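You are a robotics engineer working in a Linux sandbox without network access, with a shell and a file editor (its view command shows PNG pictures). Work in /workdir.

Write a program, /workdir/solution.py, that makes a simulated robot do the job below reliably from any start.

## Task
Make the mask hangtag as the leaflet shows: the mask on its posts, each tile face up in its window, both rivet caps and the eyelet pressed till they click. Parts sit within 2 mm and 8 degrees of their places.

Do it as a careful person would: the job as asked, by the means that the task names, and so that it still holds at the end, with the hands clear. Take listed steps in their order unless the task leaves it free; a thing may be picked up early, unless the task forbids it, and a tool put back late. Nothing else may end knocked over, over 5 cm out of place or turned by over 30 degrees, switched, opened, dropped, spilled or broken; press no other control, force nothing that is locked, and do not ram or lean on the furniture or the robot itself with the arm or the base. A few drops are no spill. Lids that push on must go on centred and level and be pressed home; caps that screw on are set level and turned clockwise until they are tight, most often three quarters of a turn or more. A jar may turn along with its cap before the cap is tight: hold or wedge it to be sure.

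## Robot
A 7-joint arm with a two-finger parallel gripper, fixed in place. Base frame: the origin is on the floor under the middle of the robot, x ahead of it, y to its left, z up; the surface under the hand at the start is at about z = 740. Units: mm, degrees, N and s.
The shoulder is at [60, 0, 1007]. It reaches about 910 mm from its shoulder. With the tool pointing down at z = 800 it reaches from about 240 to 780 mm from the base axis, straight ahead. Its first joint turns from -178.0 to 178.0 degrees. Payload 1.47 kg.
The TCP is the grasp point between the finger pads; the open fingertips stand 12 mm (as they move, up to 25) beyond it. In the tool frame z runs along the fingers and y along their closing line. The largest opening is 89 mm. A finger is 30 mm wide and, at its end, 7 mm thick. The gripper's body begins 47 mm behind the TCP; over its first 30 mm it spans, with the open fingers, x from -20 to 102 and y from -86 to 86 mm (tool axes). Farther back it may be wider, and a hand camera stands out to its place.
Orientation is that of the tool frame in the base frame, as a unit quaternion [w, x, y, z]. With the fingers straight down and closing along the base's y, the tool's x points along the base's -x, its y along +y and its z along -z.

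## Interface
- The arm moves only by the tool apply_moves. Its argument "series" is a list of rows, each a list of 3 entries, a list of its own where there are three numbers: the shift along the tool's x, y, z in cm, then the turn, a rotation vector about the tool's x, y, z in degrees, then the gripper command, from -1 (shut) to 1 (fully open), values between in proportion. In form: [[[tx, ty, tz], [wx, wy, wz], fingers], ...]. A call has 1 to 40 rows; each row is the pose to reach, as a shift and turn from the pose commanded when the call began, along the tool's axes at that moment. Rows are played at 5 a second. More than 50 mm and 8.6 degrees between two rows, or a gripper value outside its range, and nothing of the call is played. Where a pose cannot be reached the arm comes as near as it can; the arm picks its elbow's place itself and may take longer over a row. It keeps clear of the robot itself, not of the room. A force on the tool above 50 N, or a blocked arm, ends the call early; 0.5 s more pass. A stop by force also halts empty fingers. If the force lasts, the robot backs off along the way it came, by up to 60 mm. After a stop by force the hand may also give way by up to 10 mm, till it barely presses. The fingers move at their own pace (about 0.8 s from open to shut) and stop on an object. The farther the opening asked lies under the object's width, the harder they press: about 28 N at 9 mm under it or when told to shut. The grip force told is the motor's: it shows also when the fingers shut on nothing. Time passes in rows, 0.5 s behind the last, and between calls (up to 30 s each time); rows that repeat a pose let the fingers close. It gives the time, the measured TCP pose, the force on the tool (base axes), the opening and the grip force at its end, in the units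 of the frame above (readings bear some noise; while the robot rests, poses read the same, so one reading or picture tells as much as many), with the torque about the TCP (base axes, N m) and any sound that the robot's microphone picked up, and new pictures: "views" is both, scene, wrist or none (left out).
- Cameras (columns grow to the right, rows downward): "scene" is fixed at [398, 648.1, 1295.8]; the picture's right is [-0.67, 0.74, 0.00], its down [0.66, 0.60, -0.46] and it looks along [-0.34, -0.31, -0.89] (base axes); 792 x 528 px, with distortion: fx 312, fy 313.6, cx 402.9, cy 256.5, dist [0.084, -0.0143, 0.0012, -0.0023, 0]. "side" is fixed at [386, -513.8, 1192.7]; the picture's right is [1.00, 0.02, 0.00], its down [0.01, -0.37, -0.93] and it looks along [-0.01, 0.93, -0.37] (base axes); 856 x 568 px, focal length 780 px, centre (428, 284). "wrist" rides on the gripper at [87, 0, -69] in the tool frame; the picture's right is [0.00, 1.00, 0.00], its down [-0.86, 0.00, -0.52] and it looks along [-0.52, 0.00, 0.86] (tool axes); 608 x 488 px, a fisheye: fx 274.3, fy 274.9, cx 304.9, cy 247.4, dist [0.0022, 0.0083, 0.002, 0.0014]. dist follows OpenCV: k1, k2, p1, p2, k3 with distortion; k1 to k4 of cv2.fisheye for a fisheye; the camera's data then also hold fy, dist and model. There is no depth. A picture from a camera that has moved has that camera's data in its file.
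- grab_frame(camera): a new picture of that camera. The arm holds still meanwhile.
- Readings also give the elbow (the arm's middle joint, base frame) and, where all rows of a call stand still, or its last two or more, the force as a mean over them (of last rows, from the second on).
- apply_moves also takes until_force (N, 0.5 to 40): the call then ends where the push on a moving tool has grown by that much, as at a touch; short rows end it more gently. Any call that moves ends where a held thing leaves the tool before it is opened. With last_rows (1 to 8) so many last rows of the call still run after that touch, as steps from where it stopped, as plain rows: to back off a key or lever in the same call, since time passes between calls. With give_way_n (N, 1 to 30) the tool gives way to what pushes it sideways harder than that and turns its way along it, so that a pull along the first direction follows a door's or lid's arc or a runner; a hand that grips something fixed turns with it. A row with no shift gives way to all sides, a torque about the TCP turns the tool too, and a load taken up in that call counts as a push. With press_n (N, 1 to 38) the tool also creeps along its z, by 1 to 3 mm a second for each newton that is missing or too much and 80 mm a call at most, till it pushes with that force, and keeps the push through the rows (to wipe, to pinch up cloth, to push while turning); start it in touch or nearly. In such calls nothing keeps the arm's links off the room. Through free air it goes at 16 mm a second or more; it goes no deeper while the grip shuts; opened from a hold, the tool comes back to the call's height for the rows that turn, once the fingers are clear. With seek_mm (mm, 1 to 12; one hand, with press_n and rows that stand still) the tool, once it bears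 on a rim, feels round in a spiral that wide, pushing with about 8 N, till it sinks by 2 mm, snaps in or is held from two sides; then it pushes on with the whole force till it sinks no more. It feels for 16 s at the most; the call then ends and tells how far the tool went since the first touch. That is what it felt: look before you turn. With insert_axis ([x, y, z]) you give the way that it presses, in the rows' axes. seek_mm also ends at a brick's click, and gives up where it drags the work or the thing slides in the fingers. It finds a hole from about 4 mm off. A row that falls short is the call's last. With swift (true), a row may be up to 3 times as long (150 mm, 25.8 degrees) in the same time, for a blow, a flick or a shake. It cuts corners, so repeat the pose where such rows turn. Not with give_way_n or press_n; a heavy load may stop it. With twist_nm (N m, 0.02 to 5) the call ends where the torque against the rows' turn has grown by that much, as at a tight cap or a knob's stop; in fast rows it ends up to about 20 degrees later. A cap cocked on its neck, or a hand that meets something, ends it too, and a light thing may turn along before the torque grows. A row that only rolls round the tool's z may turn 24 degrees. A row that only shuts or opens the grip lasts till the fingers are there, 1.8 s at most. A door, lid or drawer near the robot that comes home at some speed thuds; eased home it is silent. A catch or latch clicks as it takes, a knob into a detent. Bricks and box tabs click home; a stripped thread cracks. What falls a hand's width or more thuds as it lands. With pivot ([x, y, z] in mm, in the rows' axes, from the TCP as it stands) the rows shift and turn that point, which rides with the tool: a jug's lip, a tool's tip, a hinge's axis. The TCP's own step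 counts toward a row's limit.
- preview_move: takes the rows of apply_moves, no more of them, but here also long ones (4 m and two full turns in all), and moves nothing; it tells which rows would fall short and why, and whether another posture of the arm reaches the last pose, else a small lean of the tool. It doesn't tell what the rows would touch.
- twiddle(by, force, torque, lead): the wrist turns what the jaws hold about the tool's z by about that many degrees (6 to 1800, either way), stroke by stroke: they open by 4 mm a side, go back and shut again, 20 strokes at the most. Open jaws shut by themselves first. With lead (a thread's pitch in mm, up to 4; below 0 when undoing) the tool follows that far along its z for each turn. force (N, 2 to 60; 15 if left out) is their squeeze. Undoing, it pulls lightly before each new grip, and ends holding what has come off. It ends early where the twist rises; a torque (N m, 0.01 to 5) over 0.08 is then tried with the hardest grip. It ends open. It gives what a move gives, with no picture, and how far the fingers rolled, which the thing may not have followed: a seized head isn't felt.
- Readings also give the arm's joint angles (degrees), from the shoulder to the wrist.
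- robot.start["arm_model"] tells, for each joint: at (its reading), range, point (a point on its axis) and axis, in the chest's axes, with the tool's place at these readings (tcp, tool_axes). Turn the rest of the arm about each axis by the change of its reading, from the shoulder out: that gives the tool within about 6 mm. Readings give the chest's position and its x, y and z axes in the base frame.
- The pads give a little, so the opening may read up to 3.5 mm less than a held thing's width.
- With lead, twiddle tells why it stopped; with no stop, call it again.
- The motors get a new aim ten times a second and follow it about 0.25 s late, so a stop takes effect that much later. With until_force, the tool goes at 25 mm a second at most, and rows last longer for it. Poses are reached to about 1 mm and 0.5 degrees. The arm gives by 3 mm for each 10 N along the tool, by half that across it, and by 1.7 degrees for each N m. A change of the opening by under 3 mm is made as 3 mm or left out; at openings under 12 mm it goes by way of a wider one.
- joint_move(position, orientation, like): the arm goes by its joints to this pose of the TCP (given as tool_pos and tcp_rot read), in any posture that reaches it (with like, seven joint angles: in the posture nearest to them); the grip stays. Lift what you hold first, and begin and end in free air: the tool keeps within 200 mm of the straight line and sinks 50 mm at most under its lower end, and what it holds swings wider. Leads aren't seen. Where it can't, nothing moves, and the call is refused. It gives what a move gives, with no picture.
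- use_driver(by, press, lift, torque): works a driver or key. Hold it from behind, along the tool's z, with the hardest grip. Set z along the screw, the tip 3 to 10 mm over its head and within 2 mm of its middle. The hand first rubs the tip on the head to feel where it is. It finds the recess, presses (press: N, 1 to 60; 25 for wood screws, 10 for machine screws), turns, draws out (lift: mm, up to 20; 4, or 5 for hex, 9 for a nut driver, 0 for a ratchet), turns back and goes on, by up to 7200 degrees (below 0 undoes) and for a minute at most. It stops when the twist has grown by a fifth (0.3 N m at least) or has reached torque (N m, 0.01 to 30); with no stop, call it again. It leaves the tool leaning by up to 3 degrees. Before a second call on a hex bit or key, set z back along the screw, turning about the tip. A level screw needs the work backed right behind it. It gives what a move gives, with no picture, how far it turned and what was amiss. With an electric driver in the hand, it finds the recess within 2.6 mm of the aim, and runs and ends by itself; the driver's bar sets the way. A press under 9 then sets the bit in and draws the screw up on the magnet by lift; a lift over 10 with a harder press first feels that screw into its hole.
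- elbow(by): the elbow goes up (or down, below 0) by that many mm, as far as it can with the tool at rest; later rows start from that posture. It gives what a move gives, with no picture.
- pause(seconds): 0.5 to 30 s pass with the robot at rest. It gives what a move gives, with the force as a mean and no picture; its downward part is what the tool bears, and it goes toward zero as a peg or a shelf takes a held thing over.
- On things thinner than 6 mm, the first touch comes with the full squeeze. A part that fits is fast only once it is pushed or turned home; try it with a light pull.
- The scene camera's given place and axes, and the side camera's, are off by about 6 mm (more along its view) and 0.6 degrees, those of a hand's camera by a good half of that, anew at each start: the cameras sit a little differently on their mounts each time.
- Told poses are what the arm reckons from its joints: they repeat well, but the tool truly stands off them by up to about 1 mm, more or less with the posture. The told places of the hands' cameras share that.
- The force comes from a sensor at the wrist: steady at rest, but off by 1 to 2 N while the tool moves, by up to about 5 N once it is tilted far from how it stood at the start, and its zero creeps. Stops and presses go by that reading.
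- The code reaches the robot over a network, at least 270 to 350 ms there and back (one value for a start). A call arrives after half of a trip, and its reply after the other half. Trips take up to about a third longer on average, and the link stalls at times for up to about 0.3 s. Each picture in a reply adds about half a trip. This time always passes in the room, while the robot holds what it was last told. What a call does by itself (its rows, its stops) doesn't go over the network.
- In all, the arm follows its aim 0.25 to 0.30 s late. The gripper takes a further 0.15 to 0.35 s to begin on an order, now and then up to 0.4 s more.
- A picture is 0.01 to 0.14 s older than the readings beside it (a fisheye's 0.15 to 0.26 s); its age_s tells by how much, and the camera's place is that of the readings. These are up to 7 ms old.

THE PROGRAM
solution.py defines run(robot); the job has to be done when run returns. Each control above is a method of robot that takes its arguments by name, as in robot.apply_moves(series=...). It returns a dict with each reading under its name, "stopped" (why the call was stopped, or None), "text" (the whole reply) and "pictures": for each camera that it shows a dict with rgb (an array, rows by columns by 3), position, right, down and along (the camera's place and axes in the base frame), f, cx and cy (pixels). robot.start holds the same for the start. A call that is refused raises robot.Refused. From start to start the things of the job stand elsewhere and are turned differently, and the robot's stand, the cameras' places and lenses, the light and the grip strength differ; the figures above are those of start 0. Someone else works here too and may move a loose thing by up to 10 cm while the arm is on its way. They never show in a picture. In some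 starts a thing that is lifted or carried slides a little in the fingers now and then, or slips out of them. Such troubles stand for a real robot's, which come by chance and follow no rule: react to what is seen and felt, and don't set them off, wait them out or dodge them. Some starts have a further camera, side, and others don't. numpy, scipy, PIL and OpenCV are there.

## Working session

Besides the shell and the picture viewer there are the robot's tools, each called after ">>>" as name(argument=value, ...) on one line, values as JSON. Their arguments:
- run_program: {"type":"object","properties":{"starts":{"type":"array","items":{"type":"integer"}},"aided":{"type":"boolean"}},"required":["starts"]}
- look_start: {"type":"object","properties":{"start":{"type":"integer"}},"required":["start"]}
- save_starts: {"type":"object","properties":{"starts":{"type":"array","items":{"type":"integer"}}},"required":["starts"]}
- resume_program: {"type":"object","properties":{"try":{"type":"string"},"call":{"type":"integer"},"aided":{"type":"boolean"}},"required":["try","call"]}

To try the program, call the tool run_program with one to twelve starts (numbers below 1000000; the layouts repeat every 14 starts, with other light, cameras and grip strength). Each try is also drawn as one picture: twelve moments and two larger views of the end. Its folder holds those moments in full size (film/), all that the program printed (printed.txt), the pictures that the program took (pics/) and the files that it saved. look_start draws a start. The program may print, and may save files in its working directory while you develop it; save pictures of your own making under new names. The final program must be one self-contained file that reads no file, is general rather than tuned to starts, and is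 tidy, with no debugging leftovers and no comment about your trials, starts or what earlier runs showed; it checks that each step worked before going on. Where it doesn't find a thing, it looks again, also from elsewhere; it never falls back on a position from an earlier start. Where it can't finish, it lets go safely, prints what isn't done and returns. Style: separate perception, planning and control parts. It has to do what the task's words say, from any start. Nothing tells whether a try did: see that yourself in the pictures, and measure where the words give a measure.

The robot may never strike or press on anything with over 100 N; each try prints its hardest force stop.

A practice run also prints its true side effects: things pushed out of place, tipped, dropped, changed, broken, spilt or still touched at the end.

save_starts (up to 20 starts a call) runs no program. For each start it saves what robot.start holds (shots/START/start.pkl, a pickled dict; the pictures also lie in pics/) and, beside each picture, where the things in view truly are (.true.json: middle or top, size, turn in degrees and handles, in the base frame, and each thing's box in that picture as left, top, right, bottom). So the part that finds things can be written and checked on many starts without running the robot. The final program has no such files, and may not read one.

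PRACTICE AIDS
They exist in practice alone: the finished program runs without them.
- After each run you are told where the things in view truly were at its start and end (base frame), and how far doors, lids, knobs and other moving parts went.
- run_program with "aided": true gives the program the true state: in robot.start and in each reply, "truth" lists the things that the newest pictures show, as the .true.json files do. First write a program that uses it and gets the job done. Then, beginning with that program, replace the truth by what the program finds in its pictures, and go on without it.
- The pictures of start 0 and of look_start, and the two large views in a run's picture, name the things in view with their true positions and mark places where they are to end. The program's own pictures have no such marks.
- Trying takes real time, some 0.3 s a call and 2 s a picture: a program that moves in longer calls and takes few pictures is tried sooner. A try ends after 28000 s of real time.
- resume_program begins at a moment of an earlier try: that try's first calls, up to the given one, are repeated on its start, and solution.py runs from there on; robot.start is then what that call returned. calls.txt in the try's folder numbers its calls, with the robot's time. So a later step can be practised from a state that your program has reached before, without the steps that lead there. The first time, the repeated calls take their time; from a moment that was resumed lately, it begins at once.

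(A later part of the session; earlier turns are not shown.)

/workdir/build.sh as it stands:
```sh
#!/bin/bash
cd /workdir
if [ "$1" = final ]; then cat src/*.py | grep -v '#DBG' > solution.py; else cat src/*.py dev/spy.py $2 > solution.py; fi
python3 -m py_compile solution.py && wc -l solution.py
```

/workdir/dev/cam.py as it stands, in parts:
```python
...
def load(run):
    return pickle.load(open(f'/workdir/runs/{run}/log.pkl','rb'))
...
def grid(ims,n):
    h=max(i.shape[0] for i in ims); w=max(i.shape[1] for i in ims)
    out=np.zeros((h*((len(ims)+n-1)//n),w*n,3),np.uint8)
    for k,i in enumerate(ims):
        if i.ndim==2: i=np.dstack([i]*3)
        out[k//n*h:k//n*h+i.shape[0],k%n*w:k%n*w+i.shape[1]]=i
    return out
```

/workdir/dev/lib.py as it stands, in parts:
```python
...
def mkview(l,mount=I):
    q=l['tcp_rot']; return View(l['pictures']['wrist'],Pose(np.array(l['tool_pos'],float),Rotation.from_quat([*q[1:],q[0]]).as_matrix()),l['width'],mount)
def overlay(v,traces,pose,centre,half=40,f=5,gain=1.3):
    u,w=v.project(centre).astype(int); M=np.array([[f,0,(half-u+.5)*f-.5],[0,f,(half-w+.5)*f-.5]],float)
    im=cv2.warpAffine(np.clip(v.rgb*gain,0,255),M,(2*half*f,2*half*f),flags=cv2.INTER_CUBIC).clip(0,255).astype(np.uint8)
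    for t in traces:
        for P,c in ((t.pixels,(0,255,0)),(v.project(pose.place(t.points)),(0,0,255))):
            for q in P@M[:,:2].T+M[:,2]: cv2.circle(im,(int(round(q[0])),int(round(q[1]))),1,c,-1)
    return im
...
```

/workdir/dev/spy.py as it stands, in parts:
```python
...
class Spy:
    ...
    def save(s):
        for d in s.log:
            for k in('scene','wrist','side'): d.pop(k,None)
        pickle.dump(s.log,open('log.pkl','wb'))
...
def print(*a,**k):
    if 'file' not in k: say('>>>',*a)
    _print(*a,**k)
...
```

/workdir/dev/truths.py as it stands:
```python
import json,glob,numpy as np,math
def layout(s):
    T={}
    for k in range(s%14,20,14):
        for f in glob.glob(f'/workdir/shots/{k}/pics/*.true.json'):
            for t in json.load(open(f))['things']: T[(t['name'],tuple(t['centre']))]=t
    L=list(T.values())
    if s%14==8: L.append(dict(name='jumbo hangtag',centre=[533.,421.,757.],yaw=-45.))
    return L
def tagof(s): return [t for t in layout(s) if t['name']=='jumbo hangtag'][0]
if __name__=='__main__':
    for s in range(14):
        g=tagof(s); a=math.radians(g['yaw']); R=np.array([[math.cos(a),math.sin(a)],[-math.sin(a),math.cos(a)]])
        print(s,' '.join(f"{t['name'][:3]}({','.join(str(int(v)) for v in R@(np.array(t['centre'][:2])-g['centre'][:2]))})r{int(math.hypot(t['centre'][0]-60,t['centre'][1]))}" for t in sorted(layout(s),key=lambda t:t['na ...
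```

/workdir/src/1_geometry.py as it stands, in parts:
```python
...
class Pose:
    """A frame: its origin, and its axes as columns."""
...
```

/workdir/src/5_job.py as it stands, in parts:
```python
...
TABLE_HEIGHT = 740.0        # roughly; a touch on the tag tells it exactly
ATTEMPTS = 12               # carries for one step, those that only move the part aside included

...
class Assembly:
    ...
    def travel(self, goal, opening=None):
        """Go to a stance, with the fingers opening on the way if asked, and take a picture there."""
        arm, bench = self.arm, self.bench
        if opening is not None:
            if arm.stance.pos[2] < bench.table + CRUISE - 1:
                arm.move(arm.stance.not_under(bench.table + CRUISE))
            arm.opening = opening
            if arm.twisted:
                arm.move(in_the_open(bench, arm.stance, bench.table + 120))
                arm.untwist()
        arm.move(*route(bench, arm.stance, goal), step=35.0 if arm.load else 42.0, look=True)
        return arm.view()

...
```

>>> run_program(starts=[17,22,23,27,15,24], aided=true)

```text
start 17: the program ran to its end; ended at 389 s after 162 calls; force stops 0; side effects: none; picture: runs/010_start17/film.png
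truly, at the start (base frame, mm): chipboard mask middle [389.0, 615.0, 756.0], turned -45.0 degrees; round tile middle [556.0, 369.0, 745.0], turned 79.0 degrees; square tile middle [586.0, 339.0, 745.0], turned -82.0 degrees; oval tile middle [506.0, 284.0, 745.0], turned -144.0 degrees; oblong tile middle [763.0, 303.0, 745.0], turned 75.0 degrees; arched tile middle [637.0, 196.0, 745.0], turned 8.0 degrees; triangular tile middle [659.0, 252.0, 745.0], turned 58.0 degrees; rivet cap middle [300.0, 759.0, 745.0], turned 166.0 degrees; rivet cap middle [183.0, 514.0, 745.0], turned -92.0 degrees; eyelet middle [270.0, 672.0, 745.0], turned -51.0 degrees
truly, at the end (base frame, mm): chipboard mask middle [455.0, 441.0, 757.0], turned -45.0 degrees; round tile middle [562.0, 472.0, 757.0], turned 80.0 degrees; square tile middle [542.0, 452.0, 757.0], turned -45.0 degrees; oval tile middle [523.0, 432.0, 757.0], turned 135.0 degrees; oblong tile middle [503.0, 412.0, 757.0], turned 135.0 degrees; arched tile middle [483.0, 392.0, 757.0], turned -44.0 degrees; triangular tile middle [461.0, 373.0, 757.0], turned 76.0 degrees; rivet cap middle [431.0, 418.0, 764.0], turned -120.0 degrees; rivet cap middle [475.0, 462.0, 764.0], turned -18.0 degrees; eyelet middle [561.0, 520.0, 755.0], turned 58.0 degrees; jumbo hangtag middle [498.0, 457.0, 757.0], turned -45.0 degrees; hangtag leaflet middle [745.0, 615.0, 873.0], turned -37.0 degrees
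eyelet: it no longer lies where it was seen
The hangtag is complete.

start 22: the program ran to its end; ended at 361 s after 143 calls; force stops 0; side effects: none; picture: runs/010_start22/film.png
truly, at the start (base frame, mm): chipboard mask middle [424.0, 578.0, 756.0], turned -22.0 degrees; round tile middle [647.0, 273.0, 745.0], turned 8.0 degrees; square tile middle [711.0, 259.0, 745.0], turned -17.0 degrees; oval tile middle [547.0, 238.0, 745.0], turned -127.0 degrees; oblong tile middle [383.0, 452.0, 745.0], turned 8.0 degrees; arched tile middle [515.0, 550.0, 745.0], turned -125.0 degrees; triangular tile middle [604.0, 219.0, 745.0], turned 122.0 degrees; rivet cap middle [368.0, 361.0, 745.0], turned -132.0 degrees; rivet cap middle [343.0, 608.0, 745.0], turned 57.0 degrees; eyelet middle [241.0, 551.0, 745.0], turned -105.0 degrees; jumbo hangtag middle [534.0, 421.0, 757.0], turned -45.0 degrees
truly, at the end (base frame, mm): chipboard mask middle [491.0, 405.0, 757.0], turned -45.0 degrees; round tile middle [598.0, 435.0, 757.0], turned 22.0 degrees; square tile middle [579.0, 415.0, 757.0], turned 45.0 degrees; oval tile middle [559.0, 396.0, 757.0], turned 135.0 degrees; oblong tile middle [539.0, 376.0, 757.0], turned -45.0 degrees; arched tile middle [519.0, 356.0, 757.0], turned -45.0 degrees; triangular tile middle [500.0, 334.0, 757.0], turned -165.0 degrees; rivet cap middle [467.0, 382.0, 764.0], turned -27.0 degrees; rivet cap middle [511.0, 426.0, 764.0], turned 72.0 degrees; eyelet middle [597.0, 484.0, 755.0], turned -121.0 degrees; jumbo hangtag middle [534.0, 421.0, 757.0], turned -45.0 degrees; hangtag leaflet middle [650.0, 718.0, 873.0], turned -54.0 degrees
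The hangtag is complete.

start 23: the program ran to its end; ended at 585 s after 204 calls; force stops 0; side effects: none; picture: runs/010_start23/film.png
truly, at the start (base frame, mm): chipboard mask middle [380.0, 617.0, 756.0], turned -47.0 degrees; round tile middle [373.0, 319.0, 745.0], turned -56.0 degrees; square tile middle [274.0, 403.0, 745.0], turned -81.0 degrees; oval tile middle [567.0, 227.0, 745.0], turned 63.0 degrees; oblong tile middle [559.0, 110.0, 745.0], turned -133.0 degrees; arched tile middle [653.0, 323.0, 745.0], turned 5.0 degrees; triangular tile middle [493.0, 288.0, 745.0], turned -173.0 degrees; rivet cap middle [262.0, 696.0, 745.0], turned -153.0 degrees; rivet cap middle [291.0, 488.0, 745.0], turned 165.0 degrees; eyelet middle [238.0, 455.0, 745.0], turned -41.0 degrees; jumbo hangtag middle [498.0, 456.0, 757.0], turned -45.0 degrees
truly, at the end (base frame, mm): chipboard mask middle [454.0, 440.0, 757.0], turned -45.0 degrees; round tile middle [563.0, 471.0, 757.0], turned -55.0 degrees; square tile middle [543.0, 450.0, 757.0], turned -45.0 degrees; oval tile middle [523.0, 431.0, 757.0], turned -45.0 degrees; oblong tile middle [503.0, 411.0, 757.0], turned -45.0 degrees; arched tile middle [484.0, 391.0, 757.0], turned -45.0 degrees; triangular tile middle [464.0, 369.0, 757.0], turned -165.0 degrees; rivet cap middle [432.0, 417.0, 764.0], turned -110.0 degrees; rivet cap middle [475.0, 461.0, 764.0], turned -104.0 degrees; eyelet middle [334.0, 459.0, 747.0], turned -37.0 degrees; jumbo hangtag middle [498.0, 456.0, 757.0], turned -45.0 degrees
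eyelet: it slipped out of the fingers
eyelet: it no longer lies where it was seen
eyelet: it no longer lies where it was seen
eyelet: it no longer lies where it was seen
eyelet: it no longer lies where it was seen
eyelet: it no longer lies where it was seen
eyelet: it no longer lies where it was seen
eyelet: it no longer lies where it was seen
eyelet: it no longer lies where it was seen
eyelet: it no longer lies where it was seen
eyelet: it no longer lies where it was seen
eyelet: it no longer lies where it was seen
Stopped: the eyelet could not be fitted
Not done: eyelet

start 27: the program ran to its end; ended at 366 s after 147 calls; force stops 0; side effects: none; picture: runs/010_start27/film.png
truly, at the start (base frame, mm): chipboard mask middle [560.0, 310.0, 756.0], turned -90.0 degrees; round tile middle [484.0, -93.0, 745.0], turned -100.0 degrees; square tile middle [640.0, -255.0, 745.0], turned -46.0 degrees; oval tile middle [338.0, -10.0, 745.0], turned -177.0 degrees; oblong tile middle [642.0, 31.0, 745.0], turned -173.0 degrees; arched tile middle [340.0, -79.0, 745.0], turned -169.0 degrees; triangular tile middle [499.0, -5.0, 745.0], turned 165.0 degrees; rivet cap middle [375.0, 256.0, 745.0], turned -83.0 degrees; rivet cap middle [548.0, -3.0, 745.0], turned -8.0 degrees; eyelet middle [478.0, 253.0, 745.0], turned 168.0 degrees; blue ring middle [490.0, -410.0, 749.0], turned -90.0 degrees; spacer middle [405.0, -400.0, 744.0], turned -90.0 degrees; green ring middle [580.0, -410.0, 749.0], turned -90.0 degrees; spacer middle [405.0, -465.0, 744.0], turned -90.0 degrees; screw handle middle [490.0, -510.0, 767.0], turned -90.0 degrees; red ring middle [580.0, -500.0, 749.0], turned -90.0 degrees
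truly, at the end (base frame, mm): chipboard mask middle [484.0, 139.0, 757.0], turned -90.0 degrees; round tile middle [581.0, 85.0, 757.0], turned -69.0 degrees; square tile middle [554.0, 85.0, 757.0], turned 90.0 degrees; oval tile middle [526.0, 85.0, 757.0], turned -89.0 degrees; oblong tile middle [498.0, 84.0, 757.0], turned -89.0 degrees; arched tile middle [470.0, 85.0, 757.0], turned -91.0 degrees; triangular tile middle [444.0, 85.0, 757.0], turned -90.0 degrees; rivet cap middle [451.0, 140.0, 764.0], turned 40.0 degrees; rivet cap middle [512.0, 140.0, 764.0], turned 157.0 degrees; eyelet middle [614.0, 120.0, 755.0], turned -105.0 degrees; jumbo hangtag middle [525.0, 120.0, 757.0], turned -90.0 degrees; hangtag leaflet middle [806.0, 0.0, 873.0], turned -99.0 degrees
The hangtag is complete.

start 15: the program ran to its end; ended at 435 s after 173 calls; force stops 0; side effects: none; picture: runs/010_start15/film.png
truly, at the start (base frame, mm): chipboard mask middle [246.0, 624.0, 756.0], turned -40.0 degrees; round tile middle [433.0, 330.0, 745.0], turned -129.0 degrees; square tile middle [528.0, 287.0, 745.0], turned -116.0 degrees; oval tile middle [537.0, 375.0, 745.0], turned 36.0 degrees; oblong tile middle [214.0, 344.0, 745.0], turned -114.0 degrees; arched tile middle [262.0, 515.0, 745.0], turned -82.0 degrees; triangular tile middle [343.0, 203.0, 745.0], turned -96.0 degrees; rivet cap middle [388.0, 319.0, 745.0], turned -125.0 degrees; rivet cap middle [285.0, 716.0, 745.0], turned 1.0 degrees; eyelet middle [183.0, 535.0, 745.0], turned 137.0 degrees; jumbo hangtag middle [357.0, 456.0, 757.0], turned -45.0 degrees
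truly, at the end (base frame, mm): chipboard mask middle [313.0, 441.0, 757.0], turned -45.0 degrees; round tile middle [422.0, 472.0, 757.0], turned -114.0 degrees; square tile middle [402.0, 452.0, 757.0], turned -44.0 degrees; oval tile middle [382.0, 431.0, 757.0], turned -45.0 degrees; oblong tile middle [362.0, 412.0, 757.0], turned 135.0 degrees; arched tile middle [343.0, 392.0, 757.0], turned -43.0 degrees; triangular tile middle [321.0, 373.0, 757.0], turned 76.0 degrees; rivet cap middle [334.0, 461.0, 764.0], turned 39.0 degrees; rivet cap middle [290.0, 418.0, 764.0], turned 120.0 degrees; eyelet middle [420.0, 520.0, 755.0], turned -75.0 degrees; jumbo hangtag middle [357.0, 457.0, 757.0], turned -45.0 degrees; hangtag leaflet middle [637.0, 569.0, 873.0], turned -30.0 degrees
triangular tile: it slipped out of the fingers
eyelet: it slipped out of the fingers
The hangtag is complete.

start 24: the program ran to its end; ended at 385 s after 154 calls; force stops 0; side effects: none; picture: runs/010_start24/film.png
truly, at the start (base frame, mm): chipboard mask middle [389.0, 615.0, 756.0], turned -45.0 degrees; round tile middle [392.0, 499.0, 745.0], turned -38.0 degrees; square tile middle [669.0, 248.0, 745.0], turned -142.0 degrees; oval tile middle [352.0, 341.0, 745.0], turned -116.0 degrees; oblong tile middle [553.0, 158.0, 745.0], turned 145.0 degrees; arched tile middle [799.0, 315.0, 745.0], turned -150.0 degrees; triangular tile middle [588.0, 280.0, 745.0], turned -93.0 degrees; rivet cap middle [463.0, 260.0, 745.0], turned -30.0 degrees; rivet cap middle [308.0, 502.0, 745.0], turned 171.0 degrees; eyelet middle [282.0, 455.0, 745.0], turned -73.0 degrees; jumbo hangtag middle [498.0, 456.0, 757.0], turned -45.0 degrees; spacer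 middle [781.0, 4.0, 744.0], turned -45.0 degrees
truly, at the end (base frame, mm): chipboard mask middle [455.0, 440.0, 757.0], turned -45.0 degrees; round tile middle [563.0, 471.0, 757.0], turned -52.0 degrees; square tile middle [544.0, 451.0, 757.0], turned -45.0 degrees; oval tile middle [524.0, 432.0, 757.0], turned 135.0 degrees; oblong tile middle [504.0, 412.0, 757.0], turned 135.0 degrees; arched tile middle [484.0, 392.0, 757.0], turned -45.0 degrees; triangular tile middle [466.0, 374.0, 757.0], turned -45.0 degrees; rivet cap middle [432.0, 418.0, 764.0], turned 30.0 degrees; rivet cap middle [476.0, 461.0, 764.0], turned -154.0 degrees; eyelet middle [562.0, 519.0, 755.0], turned 48.0 degrees; jumbo hangtag middle [499.0, 456.0, 757.0], turned -45.0 degrees; hangtag leaflet middle [702.0, 659.0, 873.0], turned -38.0 degrees
The hangtag is complete.
```

```bash
cd /workdir; sed -n '/===== eyelet/,$p' runs/010_start23/notes.txt | cut -c1-200 | head -30; echo; sed -n '/===== triang/,/===== arch/p;/===== eyelet/,$p' runs/010_start15/notes.txt | cut -c1-200; grep -h "true" runs/010*/notes.txt | awk '{$1="";print}' | tr '\n' ';' | cut -c1-4000
```

```text
119 ===== eyelet
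119 plan seat cost 3.6 grip 180 pitch -6 tip 5.4 spare 14.0 rolls 68 60 [237.9 453.7 739.9] [561.1 517.3 750.1]
124     ['stopped in row 9: the held thing left the tool; the commanded pose is now the measured one'] 0.0
124 >>> eyelet: it slipped out of the fingers
125 search [379.7 433.5 860.2]
126 search [452.7 458.  860.2]
130 search [381.6 510.5 860.2]
133 search [429.6 513.  860.2]
134 search [309.4 392.7 860.2]
135 search [556.9 385.8 860.2]
136 search [300.6 636.  860.2]
137 search [436.8 265.5 860.2]
138 search [182.1 519.9 860.2]
141 search [684.3 258.6 860.2]
142 search [564.1 138.3 860.2]
143 search [522.6 421.8 860.2]
144 search [389.5 570.3 860.2]
145 search [416.7 316.  860.2]
145 plan seat cost 3.6 grip 165 pitch -6 tip 5.4 spare 14.0 rolls 73 60 [333.2 457.  740.2] [561.1 517.3 750.1]
147 >>> eyelet: it no longer lies where it was seen
148 search [309.  416.6 860.2]
149 search [379.3 448.1 860.2]
151 search [303.5 493.4 860.2]
151 plan seat cost 3.6 grip 165 pitch -6 tip 5.4 spare 14.0 rolls 73 60 [333.7 456.  740. ] [561.1 517.3 750.1]
152 >>> eyelet: it no longer lies where it was seen
153 search [309.5 415.7 860.2]
154 search [379.8 447.1 860.2]
156 search [304.1 492.5 860.2]
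156 plan seat cost 3.6 grip 165 pitch -6 tip 5.4 spare 14.0 rolls 73 60 [333.6 456.1 740. ] [561.1 517.3 750.1]
157 >>> eyelet: it no longer lies where it was seen

100 ===== triangular tile
100 plan seat cost 0.0 grip 120 pitch 0 tip 5.5 spare 14.0 rolls 71 -79 [340.6 202.8 740.1] [322.  373.2 751.1]
105     ['stopped in row 13: the held thing left the tool; the commanded pose is now the measured one'] 0.0
105 >>> triangular tile: it slipped out of the fingers
106 search [299.6 237.2 860.1]
106 plan seat cost 0.0 grip 240 pitch 0 tip 5.5 spare 14.0 rolls 26 -79 [333.9 257.  740.1] [322.  373.2 751.1]
111   true [ 0.1 -1.   2.2] yaw -0 tilt 0 w 21.7
111 held [-0.4  0.4  0.4] yaw -0.3 60 1.00 free [-1.6  0.4  1.5] [-0.6 -0.2 -0. ] 60
113 touch [0.  0.3 5.4]
114     ['the tool went since the first touch: [-1.5, 1.6, -3.3]', 'stopped in row 2: it sank and bears again, or is held from two sides; the commanded pose is now the measured o'] 21.7
114 seek [-1.4  2.1  1.6]
120 seated? triangular tile [-0.1  0.2  0.2] yaw 1.1 tilt 0.8 60 1.00
120 ===== arched tile
143 ===== eyelet
143 plan seat cost 0.7 grip 180 pitch 0 tip 5.4 spare 14.0 rolls 76 -79 [184.  533.6 740. ] [421.5 518.8 749.4]
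148     ['stopped in row 24: the held thing left the tool; the commanded pose is now the measured one'] 0.0
148 >>> eyelet: it slipped out of the fingers
149 seated? eyelet [-2.7 -6.1 -0. ] yaw -0.0 tilt 0.0 8 0.11
150 seated? eyelet [ 0.3 -0.2  0. ] yaw 0.0 tilt 0.0 5 0.07
151 seated? eyelet [ 0.3 -5.9  0. ] yaw 0.0 tilt 0.0 8 0.11
152 seated? eyelet [ 0.1 -0.5  0. ] yaw -0.0 tilt 0.0 8 0.11
152 plan seat cost 0.6 grip 300 pitch 0 tip 5.4 spare 14.0 rolls -64 -79 [389.3 488.1 754.4] [421.2 518.8 749.6]
157   true [ 0.9  0.8 -1.3] yaw -0 tilt 3 w 19.6
157 held [-0.5  0.1 -0. ] yaw 0.0 40 0.57 free [-2.2  0.4  1.2] [-2.3 -4.4 -0. ] 43
159 touch [ 0.2 -0.4  0.6]
161 grip press [420.4 518.6 780.5] 0
165 seated? eyelet [ 0.8 -0.3 -0.3] yaw 0.0 tilt 0.1 45 0.64
167 top touch [0.4 0.3 1.7]
168     ['heard: snap'] 0.0
169 top press 28.0 [1.5 1.7 0.6] 1
170 ===== review
172 seated? mask [ 0.3 -0.3  0.2] yaw 0.1 tilt 0.5 348 0.91
172 seated? round tile [-0.   0.1 -0.1] yaw 0.0 tilt 0.7 64 1.00
172 seated? oval tile [0.5 0.1 0.1] yaw -0.1 tilt 0.5 64 1.00
172 seated? square tile [0.3 0.5 0. ] yaw 0.7 tilt 1.0 64 1.00
172 seated? triangular tile [0.2 0.1 0.1] yaw 1.0 tilt 0.4 60 1.00
172 seated? arched tile [ 0.6 -0.2 -0.2] yaw 1.2 tilt 0.4 55 1.00
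172 seated? oblong tile [ 0.2 -0.1  0.3] yaw 0.1 tilt 0.7 66 1.00
173 >>> The hangtag is complete.
 true [-1.2 0.1 -0.5] yaw 0 tilt 1 w 50.8; true [ 0.2 -0.1 -0.3] yaw -0 tilt 0 w 12.2; true [-0.7 -0.1 0.7] yaw 0 tilt 0 w 11.9; true [-0.5 -0.1 0.5] yaw -0 tilt 0 w 20.6; true [ 1.4 -0.6 -0.6] yaw 0 tilt 0 w 26.9; true [-0.8 -0.6 -0.4] yaw 0 tilt 1 w 18.9; true [ 0.1 -1. 2.2] yaw -0 tilt 0 w 21.7; true [0.1 0. 0.5] yaw 0 tilt 0 w 24.1; true [ 0.7 -0.3 0.3] yaw 0 tilt 0 w 25.9; true [ 0.9 0.8 -1.3] yaw -0 tilt 3 w 19.6; true [-1.4 0.5 -0.3] yaw -0 tilt 0 w 50.7; true [ 0. -0.1 -0.4] yaw 0 tilt 0 w 12.2; true [-0.6 0.4 -1.1] yaw 0 tilt 1 w 11.9; true [-0.5 -0.2 -0.4] yaw -0 tilt 0 w 20.7; true [-0.9 0.4 -0.6] yaw 0 tilt 1 w 16.7; true [-0.3 0.9 -0.3] yaw 0 tilt 0 w 19.0; true [-2.4 -0.8 0.6] yaw -0 tilt 0 w 21.8; true [-1.2 0.7 -0.3] yaw 0 tilt 0 w 24.1; true [ 1.2 0.1 -0.8] yaw -1 tilt 0 w 25.8; true [-1.5 0.1 -0.3] yaw 0 tilt 1 w 19.0; true [-0.4 -0.5 0.7] yaw -0 tilt 1 w 50.8; true [-1.1 -0.4 -0.6] yaw 0 tilt 1 w 12.4; true [-0.4 0.1 0.3] yaw 0 tilt 0 w 12.0; true [-0.5 0.2 0.6] yaw 0 tilt 1 w 20.8; true [0.9 0.3 0.7] yaw 0 tilt 1 w 16.8; true [-0.6 -0.7 0.7] yaw -1 tilt 0 w 18.8; true [-0.6 1.7 0.5] yaw -1 tilt 0 w 22.0; true [-0.3 -0.8 0.4] yaw -0 tilt 0 w 24.0; true [-0. -0.2 0.6] yaw -1 tilt 1 w 26.0; true [-0.4 -0.1 -0.5] yaw 0 tilt 0 w 18.8; true [ 0.9 -0. 1.1] yaw -0 tilt 0 w 50.9; true [-0.2 0.4 0. ] yaw -0 tilt 1 w 12.5; true [1.2 0.2 0.1] yaw 0 tilt 2 w 12.5; true [-1. -0.2 -0.3] yaw -0 tilt 1 w 20.9; true [ 0.7 -0.5 0.2] yaw 0 tilt 0 w 16.8; true [0.3 0.4 0.1] yaw 1 tilt 1 w 19.2; true [0.6 2. 0.2] yaw -0 tilt 0 w 22.1; true [ 1.4 -0.7 -0.6] yaw -0 tilt 1 w 24.0; true [-0.2 -0.2 1.9] yaw -0 tilt 0 w 25.9; true [-1. -0.6 0.8] yaw -0 tilt 1 w 50.8; true [-0.1 -0.2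 0.3] yaw 0 tilt 1 w 12.5; true [-0.4 -0. 0.5] yaw 0 tilt 0 w 12.0; true [-1.4 -0.1 -0.1] yaw 0 tilt 0 w 20.4; true [-0.7 -0.4 0.6] yaw -0 tilt 0 w 16.8; true [-0.1 -0.1 0.2] yaw 0 tilt 0 w 18.8; true [ 1.4 -1.2 0.4] yaw -0 tilt 0 w 22.0; true [-0.2 0.1 0.2] yaw 0 tilt 0 w 23.9; true [-1.7 -0.4 -0.1] yaw 0 tilt 1 w 26.0; true [-0.7 -0.1 -0.6] yaw 0 tilt 1 w 19.6; true [-1.5 -0.8 0. ] yaw 0 tilt 1 w 50.8; true [ 1. -0.5 -0.3] yaw 0 tilt 0 w 12.4; true [ 0.2 -0.4 0.1] yaw 0 tilt 1 w 12.4; true [-1.1 0.5 0.8] yaw 0 tilt 1 w 20.8; true [-0.5 -1. 1. ] yaw 0 tilt 0 w 16.7; true [ 0.4 -0.4 0.3] yaw 0 tilt 1 w 18.9; true [-0.1 2. 0.3] yaw 0 tilt 0 w 21.7; true [ 0.1 -0.9 0.7] yaw 0 tilt 1 w 23.9; true [0.1 0. 0.4] yaw -1 tilt 0 w 26.0; true [ 0.2 -0.5 1. ] yaw 0 tilt 0 w 19.2;
```

```bash
cd /workdir/dev; cat > t10.py <<'E'
from lib import *
r=sys.argv[1]; name=sys.argv[2]; ks=list(map(int,sys.argv[3:]))
L=load(r); mp,ma,tp,ty=L[0]['cal']; m=Pose(mp,ma); ims=[]
for k,l in enumerate(L):
    if l['stopped'] and 'as much' not in l['stopped'] and 'sank' not in l['stopped']: print(k,l['stopped'],l['tool_pos'],l['width'],[x for x in l['text'].split('\n') if x.startswith('heard')])
for k in ks:
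    while not L[k]['pictures']: k+=1
    v=mkview(L[k],m); t=[t for t in L[k]['truth'] if name in t['name']]
    if not t: continue
    t=t[0]; print(k,t['centre'],t['foot_top_z'],t['tilt'],t['yaw'],t['size'])
    ims.append(overlay(v,[],I,np.array(t['centre']),half=36,f=5))
save('a1.png',grid(ims,4))
E
python3 t10.py 010_start23 eyelet 140 150 156 162 168 174 180 186
```

```text
124 stopped in row 9: the held thing left the tool; the commanded pose is now the measured one [407.6, 471.3, 806.0] 0.0 []
141 [334.0, 459.0, 747.0] [734.0, 760.0] 46 -37.0 [20.0, 20.0, 10.0]
151 [334.0, 459.0, 747.0] [734.0, 760.0] 46 -37.0 [20.0, 20.0, 10.0]
156 [334.0, 459.0, 747.0] [734.0, 760.0] 46 -37.0 [20.0, 20.0, 10.0]
164 [334.0, 459.0, 747.0] [734.0, 760.0] 46 -37.0 [20.0, 20.0, 10.0]
168 [334.0, 459.0, 747.0] [734.0, 760.0] 46 -37.0 [20.0, 20.0, 10.0]
174 [334.0, 459.0, 747.0] [734.0, 760.0] 46 -37.0 [20.0, 20.0, 10.0]
181 [334.0, 459.0, 747.0] [734.0, 760.0] 46 -37.0 [20.0, 20.0, 10.0]
186 [334.0, 459.0, 747.0] [734.0, 760.0] 46 -37.0 [20.0, 20.0, 10.0]
```

View /workdir/v/a1.png

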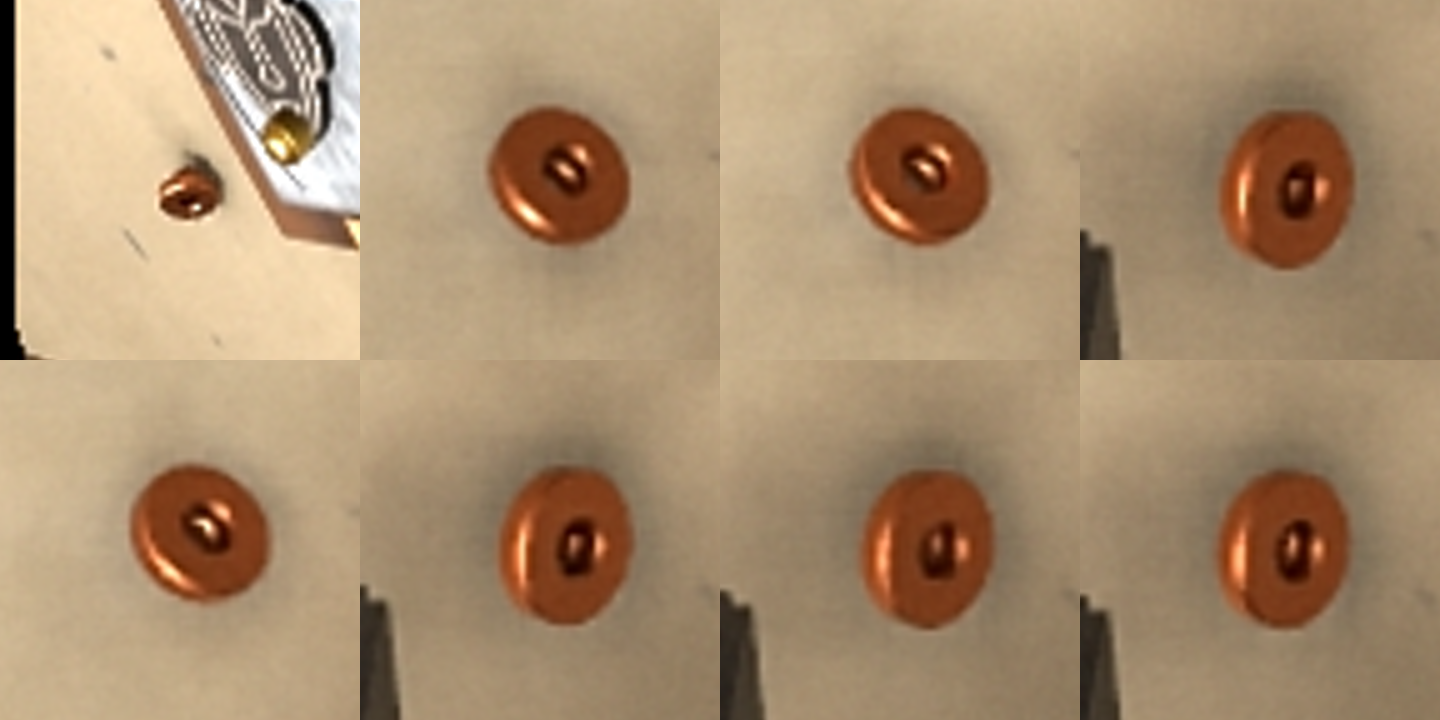

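```bash
cd /workdir; sed -i 's/step=35.0 if arm.load else 42.0/step=22.0 if arm.load else 42.0/' src/5_job.py; sed -i 's/^ATTEMPTS = 12 /ATTEMPTS = 6  /' src/5_job.py; ./build.sh dev
cat > dev/summary.py <<'E'
import sys,glob,re
for d in sorted(glob.glob('/workdir/runs/%s_start*'%sys.argv[1]),key=lambda s:int(s.split('start')[-1])):
    t=open(d+'/notes.txt').read().split('\n')
    print(d.split('/')[-1],'seeks',sum(' seek ' in l for l in t),'searches',sum(' search ' in l for l in t),'shifts',sum('plan shift' in l for l in t),'|','; '.join(l.replace('>>> ','')[:70] for l in t if '>>>' in l or 'touched at' in l)[:600])
E
```

```text
1535 solution.py
```

>>> run_program(starts=[30,31,32,33,34,35,36,37,39,40], aided=true)

```text
start 30: the program ran to its end; ended at 366 s after 141 calls; force stops 0; side effects: none; picture: runs/011_start30/film.png
truly, at the start (base frame, mm): chipboard mask middle [323.0, 546.0, 756.0], turned -41.0 degrees; round tile middle [543.0, 295.0, 745.0], turned 61.0 degrees; square tile middle [478.0, 99.0, 745.0], turned 126.0 degrees; oval tile middle [450.0, 226.0, 745.0], turned -54.0 degrees; oblong tile middle [619.0, 123.0, 745.0], turned -129.0 degrees; arched tile middle [701.0, 100.0, 745.0], turned 15.0 degrees; triangular tile middle [488.0, 284.0, 745.0], turned -112.0 degrees; rivet cap middle [400.0, 582.0, 745.0], turned -180.0 degrees; rivet cap middle [252.0, 624.0, 745.0], turned -12.0 degrees; eyelet middle [225.0, 430.0, 745.0], turned 149.0 degrees; jumbo hangtag middle [428.0, 385.0, 757.0], turned -45.0 degrees; hangtag leaflet middle [574.0, 643.0, 873.0], turned -56.0 degrees
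truly, at the end (base frame, mm): chipboard mask middle [384.0, 370.0, 757.0], turned -46.0 degrees; round tile middle [492.0, 401.0, 757.0], turned 76.0 degrees; square tile middle [472.0, 380.0, 757.0], turned -135.0 degrees; oval tile middle [453.0, 361.0, 757.0], turned -45.0 degrees; oblong tile middle [433.0, 342.0, 757.0], turned -45.0 degrees; arched tile middle [413.0, 322.0, 757.0], turned -44.0 degrees; triangular tile middle [394.0, 299.0, 757.0], turned -166.0 degrees; rivet cap middle [404.0, 391.0, 764.0], turned 120.0 degrees; rivet cap middle [361.0, 347.0, 764.0], turned 3.0 degrees; eyelet middle [491.0, 449.0, 755.0], turned -76.0 degrees; jumbo hangtag middle [428.0, 386.0, 757.0], turned -45.0 degrees; hangtag leaflet middle [574.0, 643.0, 873.0], turned -56.0 degrees
The hangtag is complete.

start 31: the program ran to its end; ended at 433 s after 169 calls; force stops 0; side effects: none; picture: runs/011_start31/film.png
truly, at the start (base frame, mm): chipboard mask middle [389.0, 615.0, 756.0], turned -45.0 degrees; round tile middle [556.0, 369.0, 745.0], turned 79.0 degrees; square tile middle [586.0, 339.0, 745.0], turned -82.0 degrees; oval tile middle [506.0, 284.0, 745.0], turned -144.0 degrees; oblong tile middle [763.0, 303.0, 745.0], turned 75.0 degrees; arched tile middle [637.0, 196.0, 745.0], turned 8.0 degrees; triangular tile middle [659.0, 252.0, 745.0], turned 58.0 degrees; rivet cap middle [300.0, 759.0, 745.0], turned 166.0 degrees; rivet cap middle [183.0, 514.0, 745.0], turned -92.0 degrees; eyelet middle [270.0, 672.0, 745.0], turned -51.0 degrees
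truly, at the end (base frame, mm): chipboard mask middle [455.0, 440.0, 757.0], turned -45.0 degrees; round tile middle [563.0, 471.0, 757.0], turned 34.0 degrees; square tile middle [543.0, 451.0, 757.0], turned -45.0 degrees; oval tile middle [523.0, 432.0, 757.0], turned 135.0 degrees; oblong tile middle [504.0, 412.0, 757.0], turned 135.0 degrees; arched tile middle [484.0, 392.0, 757.0], turned -45.0 degrees; triangular tile middle [462.0, 373.0, 757.0], turned 75.0 degrees; rivet cap middle [432.0, 418.0, 764.0], turned -119.0 degrees; rivet cap middle [476.0, 461.0, 764.0], turned -17.0 degrees; eyelet middle [562.0, 519.0, 755.0], turned 56.0 degrees; jumbo hangtag middle [499.0, 456.0, 757.0], turned -45.0 degrees; hangtag leaflet middle [745.0, 615.0, 873.0], turned -37.0 degrees
round tile: the fingers closed to 0 mm, not to 21 mm
The hangtag is complete.

start 32: the program ran to its end; ended at 415 s after 154 calls; force stops 0; side effects: none; picture: runs/011_start32/film.png
truly, at the start (base frame, mm): chipboard mask middle [329.0, 473.0, 756.0], turned -44.0 degrees; round tile middle [256.0, 339.0, 745.0], turned 74.0 degrees; square tile middle [559.0, 29.0, 745.0], turned -178.0 degrees; oval tile middle [550.0, 262.0, 745.0], turned -138.0 degrees; oblong tile middle [676.0, 47.0, 745.0], turned 40.0 degrees; arched tile middle [480.0, 195.0, 745.0], turned 142.0 degrees; triangular tile middle [576.0, 81.0, 745.0], turned 82.0 degrees; rivet cap middle [206.0, 286.0, 745.0], turned -103.0 degrees; rivet cap middle [260.0, 396.0, 745.0], turned 147.0 degrees; eyelet middle [349.0, 408.0, 745.0], turned 97.0 degrees; spacer middle [711.0, -138.0, 744.0], turned -45.0 degrees; spacer middle [757.0, -184.0, 744.0], turned -45.0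 degrees
truly, at the end (base frame, mm): chipboard mask middle [385.0, 299.0, 757.0], turned -45.0 degrees; round tile middle [493.0, 330.0, 757.0], turned 60.0 degrees; square tile middle [473.0, 310.0, 757.0], turned -134.0 degrees; oval tile middle [453.0, 290.0, 757.0], turned 135.0 degrees; oblong tile middle [433.0, 270.0, 757.0], turned 135.0 degrees; arched tile middle [414.0, 250.0, 757.0], turned -45.0 degrees; triangular tile middle [392.0, 231.0, 757.0], turned 75.0 degrees; rivet cap middle [361.0, 276.0, 764.0], turned -14.0 degrees; rivet cap middle [405.0, 320.0, 764.0], turned 178.0 degrees; eyelet middle [491.0, 378.0, 755.0], turned -89.0 degrees; jumbo hangtag middle [428.0, 315.0, 757.0], turned -45.0 degrees; hangtag leaflet middle [549.0, 519.0, 873.0], turned -47.0 degrees
The hangtag is complete.

start 33: the program ran to its end; ended at 394 s after 151 calls; force stops 0; side effects: none; picture: runs/011_start33/film.png
truly, at the start (base frame, mm): chipboard mask middle [351.0, 495.0, 756.0], turned -47.0 degrees; round tile middle [319.0, 406.0, 745.0], turned -128.0 degrees; square tile middle [597.0, 316.0, 745.0], turned 112.0 degrees; oval tile middle [548.0, 186.0, 745.0], turned 139.0 degrees; oblong tile middle [747.0, 96.0, 745.0], turned -117.0 degrees; arched tile middle [454.0, 114.0, 745.0], turned 129.0 degrees; triangular tile middle [630.0, 222.0, 745.0], turned 42.0 degrees; rivet cap middle [432.0, 479.0, 745.0], turned 29.0 degrees; rivet cap middle [288.0, 356.0, 745.0], turned -2.0 degrees; eyelet middle [288.0, 438.0, 745.0], turned 68.0 degrees; jumbo hangtag middle [463.0, 350.0, 757.0], turned -45.0 degrees; spacer middle [746.0, -102.0, 744.0], turned -45.0 degrees
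truly, at the end (base frame, mm): chipboard mask middle [419.0, 335.0, 757.0], turned -45.0 degrees; round tile middle [528.0, 366.0, 757.0], turned 174.0 degrees; square tile middle [508.0, 346.0, 757.0], turned 45.0 degrees; oval tile middle [488.0, 326.0, 757.0], turned 135.0 degrees; oblong tile middle [468.0, 306.0, 757.0], turned -45.0 degrees; arched tile middle [449.0, 286.0, 757.0], turned -45.0 degrees; triangular tile middle [426.0, 267.0, 757.0], turned 75.0 degrees; rivet cap middle [440.0, 355.0, 764.0], turned -90.0 degrees; rivet cap middle [397.0, 312.0, 764.0], turned 89.0 degrees; eyelet middle [526.0, 413.0, 755.0], turned -1.0 degrees; jumbo hangtag middle [463.0, 350.0, 757.0], turned -45.0 degrees; hangtag leaflet middle [722.0, 533.0, 873.0], turned -43.0 degrees
arched tile: it slipped out of the fingers
The hangtag is complete.

start 34: the program ran to its end; ended at 397 s after 152 calls; force stops 0; side effects: none; picture: runs/011_start34/film.png
truly, at the start (base frame, mm): chipboard mask middle [285.0, 654.0, 756.0], turned -35.0 degrees; round tile middle [243.0, 499.0, 745.0], turned -159.0 degrees; square tile middle [549.0, 403.0, 745.0], turned 79.0 degrees; oval tile middle [602.0, 232.0, 745.0], turned -58.0 degrees; oblong tile middle [634.0, 393.0, 745.0], turned -6.0 degrees; arched tile middle [474.0, 375.0, 745.0], turned -6.0 degrees; triangular tile middle [450.0, 276.0, 745.0], turned 58.0 degrees; rivet cap middle [554.0, 501.0, 745.0], turned -60.0 degrees; rivet cap middle [180.0, 450.0, 745.0], turned -56.0 degrees; eyelet middle [277.0, 380.0, 745.0], turned -96.0 degrees; jumbo hangtag middle [392.0, 491.0, 757.0], turned -45.0 degrees; spacer middle [675.0, 39.0, 744.0], turned -45.0 degrees
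truly, at the end (base frame, mm): chipboard mask middle [349.0, 475.0, 757.0], turned -45.0 degrees; round tile middle [457.0, 506.0, 757.0], turned -174.0 degrees; square tile middle [438.0, 487.0, 757.0], turned 135.0 degrees; oval tile middle [418.0, 467.0, 757.0], turned 136.0 degrees; oblong tile middle [397.0, 447.0, 757.0], turned -45.0 degrees; arched tile middle [378.0, 427.0, 757.0], turned -44.0 degrees; triangular tile middle [356.0, 409.0, 757.0], turned 75.0 degrees; rivet cap middle [370.0, 496.0, 764.0], turned -60.0 degrees; rivet cap middle [326.0, 453.0, 764.0], turned 81.0 degrees; eyelet middle [456.0, 554.0, 755.0], turned 58.0 degrees; jumbo hangtag middle [393.0, 492.0, 757.0], turned -45.0 degrees; hangtag leaflet middle [519.0, 781.0, 873.0], turned -43.0 degrees
oblong tile: the fingers closed to 0 mm, not to 26 mm
The hangtag is complete.

start 35: the program ran to its end; ended at 374 s after 149 calls; force stops 0; side effects: none; picture: runs/011_start35/film.png
truly, at the start (base frame, mm): chipboard mask middle [389.0, 544.0, 756.0], turned -45.0 degrees; round tile middle [703.0, 133.0, 745.0], turned -45.0 degrees; square tile middle [527.0, 213.0, 745.0], turned 113.0 degrees; oval tile middle [603.0, 76.0, 745.0], turned 116.0 degrees; oblong tile middle [358.0, 385.0, 745.0], turned 26.0 degrees; arched tile middle [758.0, 260.0, 745.0], turned -174.0 degrees; triangular tile middle [628.0, 300.0, 745.0], turned -11.0 degrees; rivet cap middle [403.0, 459.0, 745.0], turned 146.0 degrees; rivet cap middle [261.0, 472.0, 745.0], turned 73.0 degrees; eyelet middle [290.0, 592.0, 745.0], turned -54.0 degrees; wooden hand grip middle [8.0, 826.0, 771.0], turned 47.0 degrees
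truly, at the end (base frame, mm): chipboard mask middle [455.0, 369.0, 757.0], turned -45.0 degrees; round tile middle [563.0, 400.0, 757.0], turned -14.0 degrees; square tile middle [544.0, 380.0, 757.0], turned 135.0 degrees; oval tile middle [524.0, 360.0, 757.0], turned 136.0 degrees; oblong tile middle [504.0, 341.0, 757.0], turned -45.0 degrees; arched tile middle [484.0, 321.0, 757.0], turned -45.0 degrees; triangular tile middle [466.0, 303.0, 757.0], turned -45.0 degrees; rivet cap middle [476.0, 390.0, 764.0], turned 40.0 degrees; rivet cap middle [432.0, 347.0, 764.0], turned 90.0 degrees; eyelet middle [562.0, 448.0, 755.0], turned -99.0 degrees; jumbo hangtag middle [499.0, 385.0, 757.0], turned -45.0 degrees; hangtag leaflet middle [630.0, 602.0, 873.0], turned -47.0 degrees
The hangtag is complete.

start 36: the program ran to its end; ended at 371 s after 150 calls; force stops 0; side effects: none; picture: runs/011_start36/film.png
truly, at the start (base frame, mm): chipboard mask middle [425.0, 577.0, 756.0], turned -22.0 degrees; round tile middle [647.0, 273.0, 745.0], turned 7.0 degrees; square tile middle [711.0, 259.0, 745.0], turned -17.0 degrees; oval tile middle [547.0, 238.0, 745.0], turned -127.0 degrees; oblong tile middle [384.0, 451.0, 745.0], turned 8.0 degrees; arched tile middle [515.0, 549.0, 745.0], turned -125.0 degrees; triangular tile middle [604.0, 219.0, 745.0], turned 122.0 degrees; rivet cap middle [368.0, 360.0, 745.0], turned -132.0 degrees; rivet cap middle [343.0, 607.0, 745.0], turned 57.0 degrees; eyelet middle [241.0, 551.0, 745.0], turned -105.0 degrees; jumbo hangtag middle [534.0, 421.0, 757.0], turned -45.0 degrees
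truly, at the end (base frame, mm): chipboard mask middle [490.0, 405.0, 757.0], turned -45.0 degrees; round tile middle [599.0, 436.0, 757.0], turned 22.0 degrees; square tile middle [579.0, 415.0, 757.0], turned 45.0 degrees; oval tile middle [559.0, 396.0, 757.0], turned 135.0 degrees; oblong tile middle [539.0, 376.0, 757.0], turned -44.0 degrees; arched tile middle [519.0, 356.0, 757.0], turned -45.0 degrees; triangular tile middle [500.0, 334.0, 757.0], turned -165.0 degrees; rivet cap middle [511.0, 426.0, 764.0], turned -87.0 degrees; rivet cap middle [468.0, 382.0, 764.0], turned 132.0 degrees; eyelet middle [597.0, 484.0, 755.0], turned -119.0 degrees; jumbo hangtag middle [534.0, 421.0, 757.0], turned -45.0 degrees; hangtag leaflet middle [650.0, 718.0, 873.0], turned -54.0 degrees
oval tile: it no longer lies where it was seen
The hangtag is complete.

start 37: the program ran to its end; ended at 367 s after 144 calls; force stops 0; side effects: none; picture: runs/011_start37/film.png
truly, at the start (base frame, mm): chipboard mask middle [380.0, 617.0, 756.0], turned -47.0 degrees; round tile middle [373.0, 319.0, 745.0], turned -56.0 degrees; square tile middle [274.0, 403.0, 745.0], turned -81.0 degrees; oval tile middle [567.0, 227.0, 745.0], turned 63.0 degrees; oblong tile middle [559.0, 110.0, 745.0], turned -133.0 degrees; arched tile middle [653.0, 323.0, 745.0], turned 5.0 degrees; triangular tile middle [493.0, 288.0, 745.0], turned -173.0 degrees; rivet cap middle [262.0, 696.0, 745.0], turned -153.0 degrees; rivet cap middle [291.0, 488.0, 745.0], turned 165.0 degrees; eyelet middle [238.0, 455.0, 745.0], turned -41.0 degrees
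truly, at the end (base frame, mm): chipboard mask middle [454.0, 440.0, 757.0], turned -45.0 degrees; round tile middle [563.0, 471.0, 757.0], turned -55.0 degrees; square tile middle [543.0, 451.0, 757.0], turned -45.0 degrees; oval tile middle [523.0, 431.0, 757.0], turned -45.0 degrees; oblong tile middle [503.0, 412.0, 757.0], turned -45.0 degrees; arched tile middle [484.0, 392.0, 757.0], turned -44.0 degrees; triangular tile middle [465.0, 370.0, 757.0], turned -164.0 degrees; rivet cap middle [432.0, 417.0, 764.0], turned -111.0 degrees; rivet cap middle [475.0, 461.0, 764.0], turned -104.0 degrees; eyelet middle [561.0, 519.0, 755.0], turned 56.0 degrees; jumbo hangtag middle [498.0, 456.0, 757.0], turned -45.0 degrees; hangtag leaflet middle [771.0, 603.0, 873.0], turned -54.0 degrees
The hangtag is complete.

start 39: the program ran to its end; ended at 364 s after 123 calls; force stops 0; side effects: none; picture: runs/011_start39/film.png
truly, at the start (base frame, mm): chipboard mask middle [283.0, 580.0, 756.0], turned -45.0 degrees; round tile middle [433.0, 215.0, 745.0], turned 101.0 degrees; square tile middle [503.0, 385.0, 745.0], turned -32.0 degrees; oval tile middle [625.0, 214.0, 745.0], turned -154.0 degrees; oblong tile middle [549.0, 211.0, 745.0], turned -88.0 degrees; arched tile middle [316.0, 506.0, 745.0], turned -19.0 degrees; triangular tile middle [551.0, 125.0, 745.0], turned -14.0 degrees; rivet cap middle [255.0, 443.0, 745.0], turned 30.0 degrees; rivet cap middle [154.0, 646.0, 745.0], turned -73.0 degrees; eyelet middle [165.0, 699.0, 745.0], turned 40.0 degrees; jumbo hangtag middle [392.0, 421.0, 757.0], turned -45.0 degrees; hangtag leaflet middle [558.0, 670.0, 873.0], turned -41.0 degrees
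truly, at the end (base frame, mm): chipboard mask middle [349.0, 405.0, 757.0], turned -45.0 degrees; round tile middle [433.0, 215.0, 745.0], turned 101.0 degrees; square tile middle [503.0, 385.0, 745.0], turned -32.0 degrees; oval tile middle [625.0, 214.0, 745.0], turned -154.0 degrees; oblong tile middle [549.0, 211.0, 745.0], turned -88.0 degrees; arched tile middle [238.0, 486.0, 745.0], turned -17.0 degrees; triangular tile middle [551.0, 125.0, 745.0], turned -14.0 degrees; rivet cap middle [369.0, 426.0, 764.0], turned 165.0 degrees; rivet cap middle [322.0, 389.0, 764.0], turned -26.0 degrees; eyelet middle [165.0, 699.0, 745.0], turned 40.0 degrees; green ring middle [806.0, 85.0, 749.0], turned -45.0 degrees; blue ring middle [742.0, 22.0, 749.0], turned -45.0 degrees; spacer middle [675.0, -32.0, 744.0], turned -45.0 degrees; red ring middle [870.0, 22.0, 749.0], turned -45.0 degrees; screw handle middle [813.0, -49.0, 767.0], turned -45.0 degrees; spacer middle [721.0, -77.0, 744.0], turned -45.0 degrees
lower rivet cap: it slipped out of the fingers
lower rivet cap: it slipped out of the fingers
Stopped: no rivet cap was found lying face up
Not done: lower rivet cap, round tile, oval tile, square tile, triangular tile, arched tile, oblong tile, eyelet

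start 40: the program ran to its end; ended at 372 s after 129 calls; force stops 0; side effects: none; picture: runs/011_start40/film.png
truly, at the start (base frame, mm): chipboard mask middle [251.0, 535.0, 756.0], turned -50.0 degrees; round tile middle [360.0, 537.0, 745.0], turned -67.0 degrees; square tile middle [178.0, 294.0, 745.0], turned 83.0 degrees; oval tile middle [601.0, 91.0, 745.0], turned -133.0 degrees; oblong tile middle [539.0, 225.0, 745.0], turned -29.0 degrees; arched tile middle [372.0, 240.0, 745.0], turned 77.0 degrees; triangular tile middle [436.0, 251.0, 745.0], turned 84.0 degrees; rivet cap middle [-18.0, 519.0, 745.0], turned 41.0 degrees; rivet cap middle [225.0, 291.0, 745.0], turned -38.0 degrees; eyelet middle [159.0, 368.0, 745.0], turned -46.0 degrees; jumbo hangtag middle [357.0, 386.0, 757.0], turned -45.0 degrees; hangtag leaflet middle [546.0, 549.0, 873.0], turned -45.0 degrees
truly, at the end (base frame, mm): chipboard mask middle [313.0, 370.0, 757.0], turned -45.0 degrees; round tile middle [422.0, 401.0, 757.0], turned 129.0 degrees; square tile middle [402.0, 382.0, 757.0], turned 135.0 degrees; oval tile middle [382.0, 362.0, 757.0], turned -45.0 degrees; oblong tile middle [539.0, 225.0, 745.0], turned -29.0 degrees; arched tile middle [372.0, 240.0, 745.0], turned 77.0 degrees; triangular tile middle [322.0, 300.0, 759.0], turned 76.0 degrees; rivet cap middle [290.0, 347.0, 764.0], turned 148.0 degrees; rivet cap middle [334.0, 391.0, 764.0], turned 112.0 degrees; eyelet middle [159.0, 368.0, 745.0], turned -46.0 degrees; jumbo hangtag middle [357.0, 386.0, 757.0], turned -45.0 degrees; hangtag leaflet middle [546.0, 549.0, 873.0], turned -45.0 degrees
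triangular tile: it slipped out of the fingers
triangular tile: it no longer lies where it was seen
triangular tile: it no longer lies where it was seen
triangular tile: it no longer lies where it was seen
triangular tile: it no longer lies where it was seen
triangular tile: it no longer lies where it was seen
Stopped: the triangular tile could not be fitted
Not done: triangular tile, arched tile, oblong tile, eyelet
```

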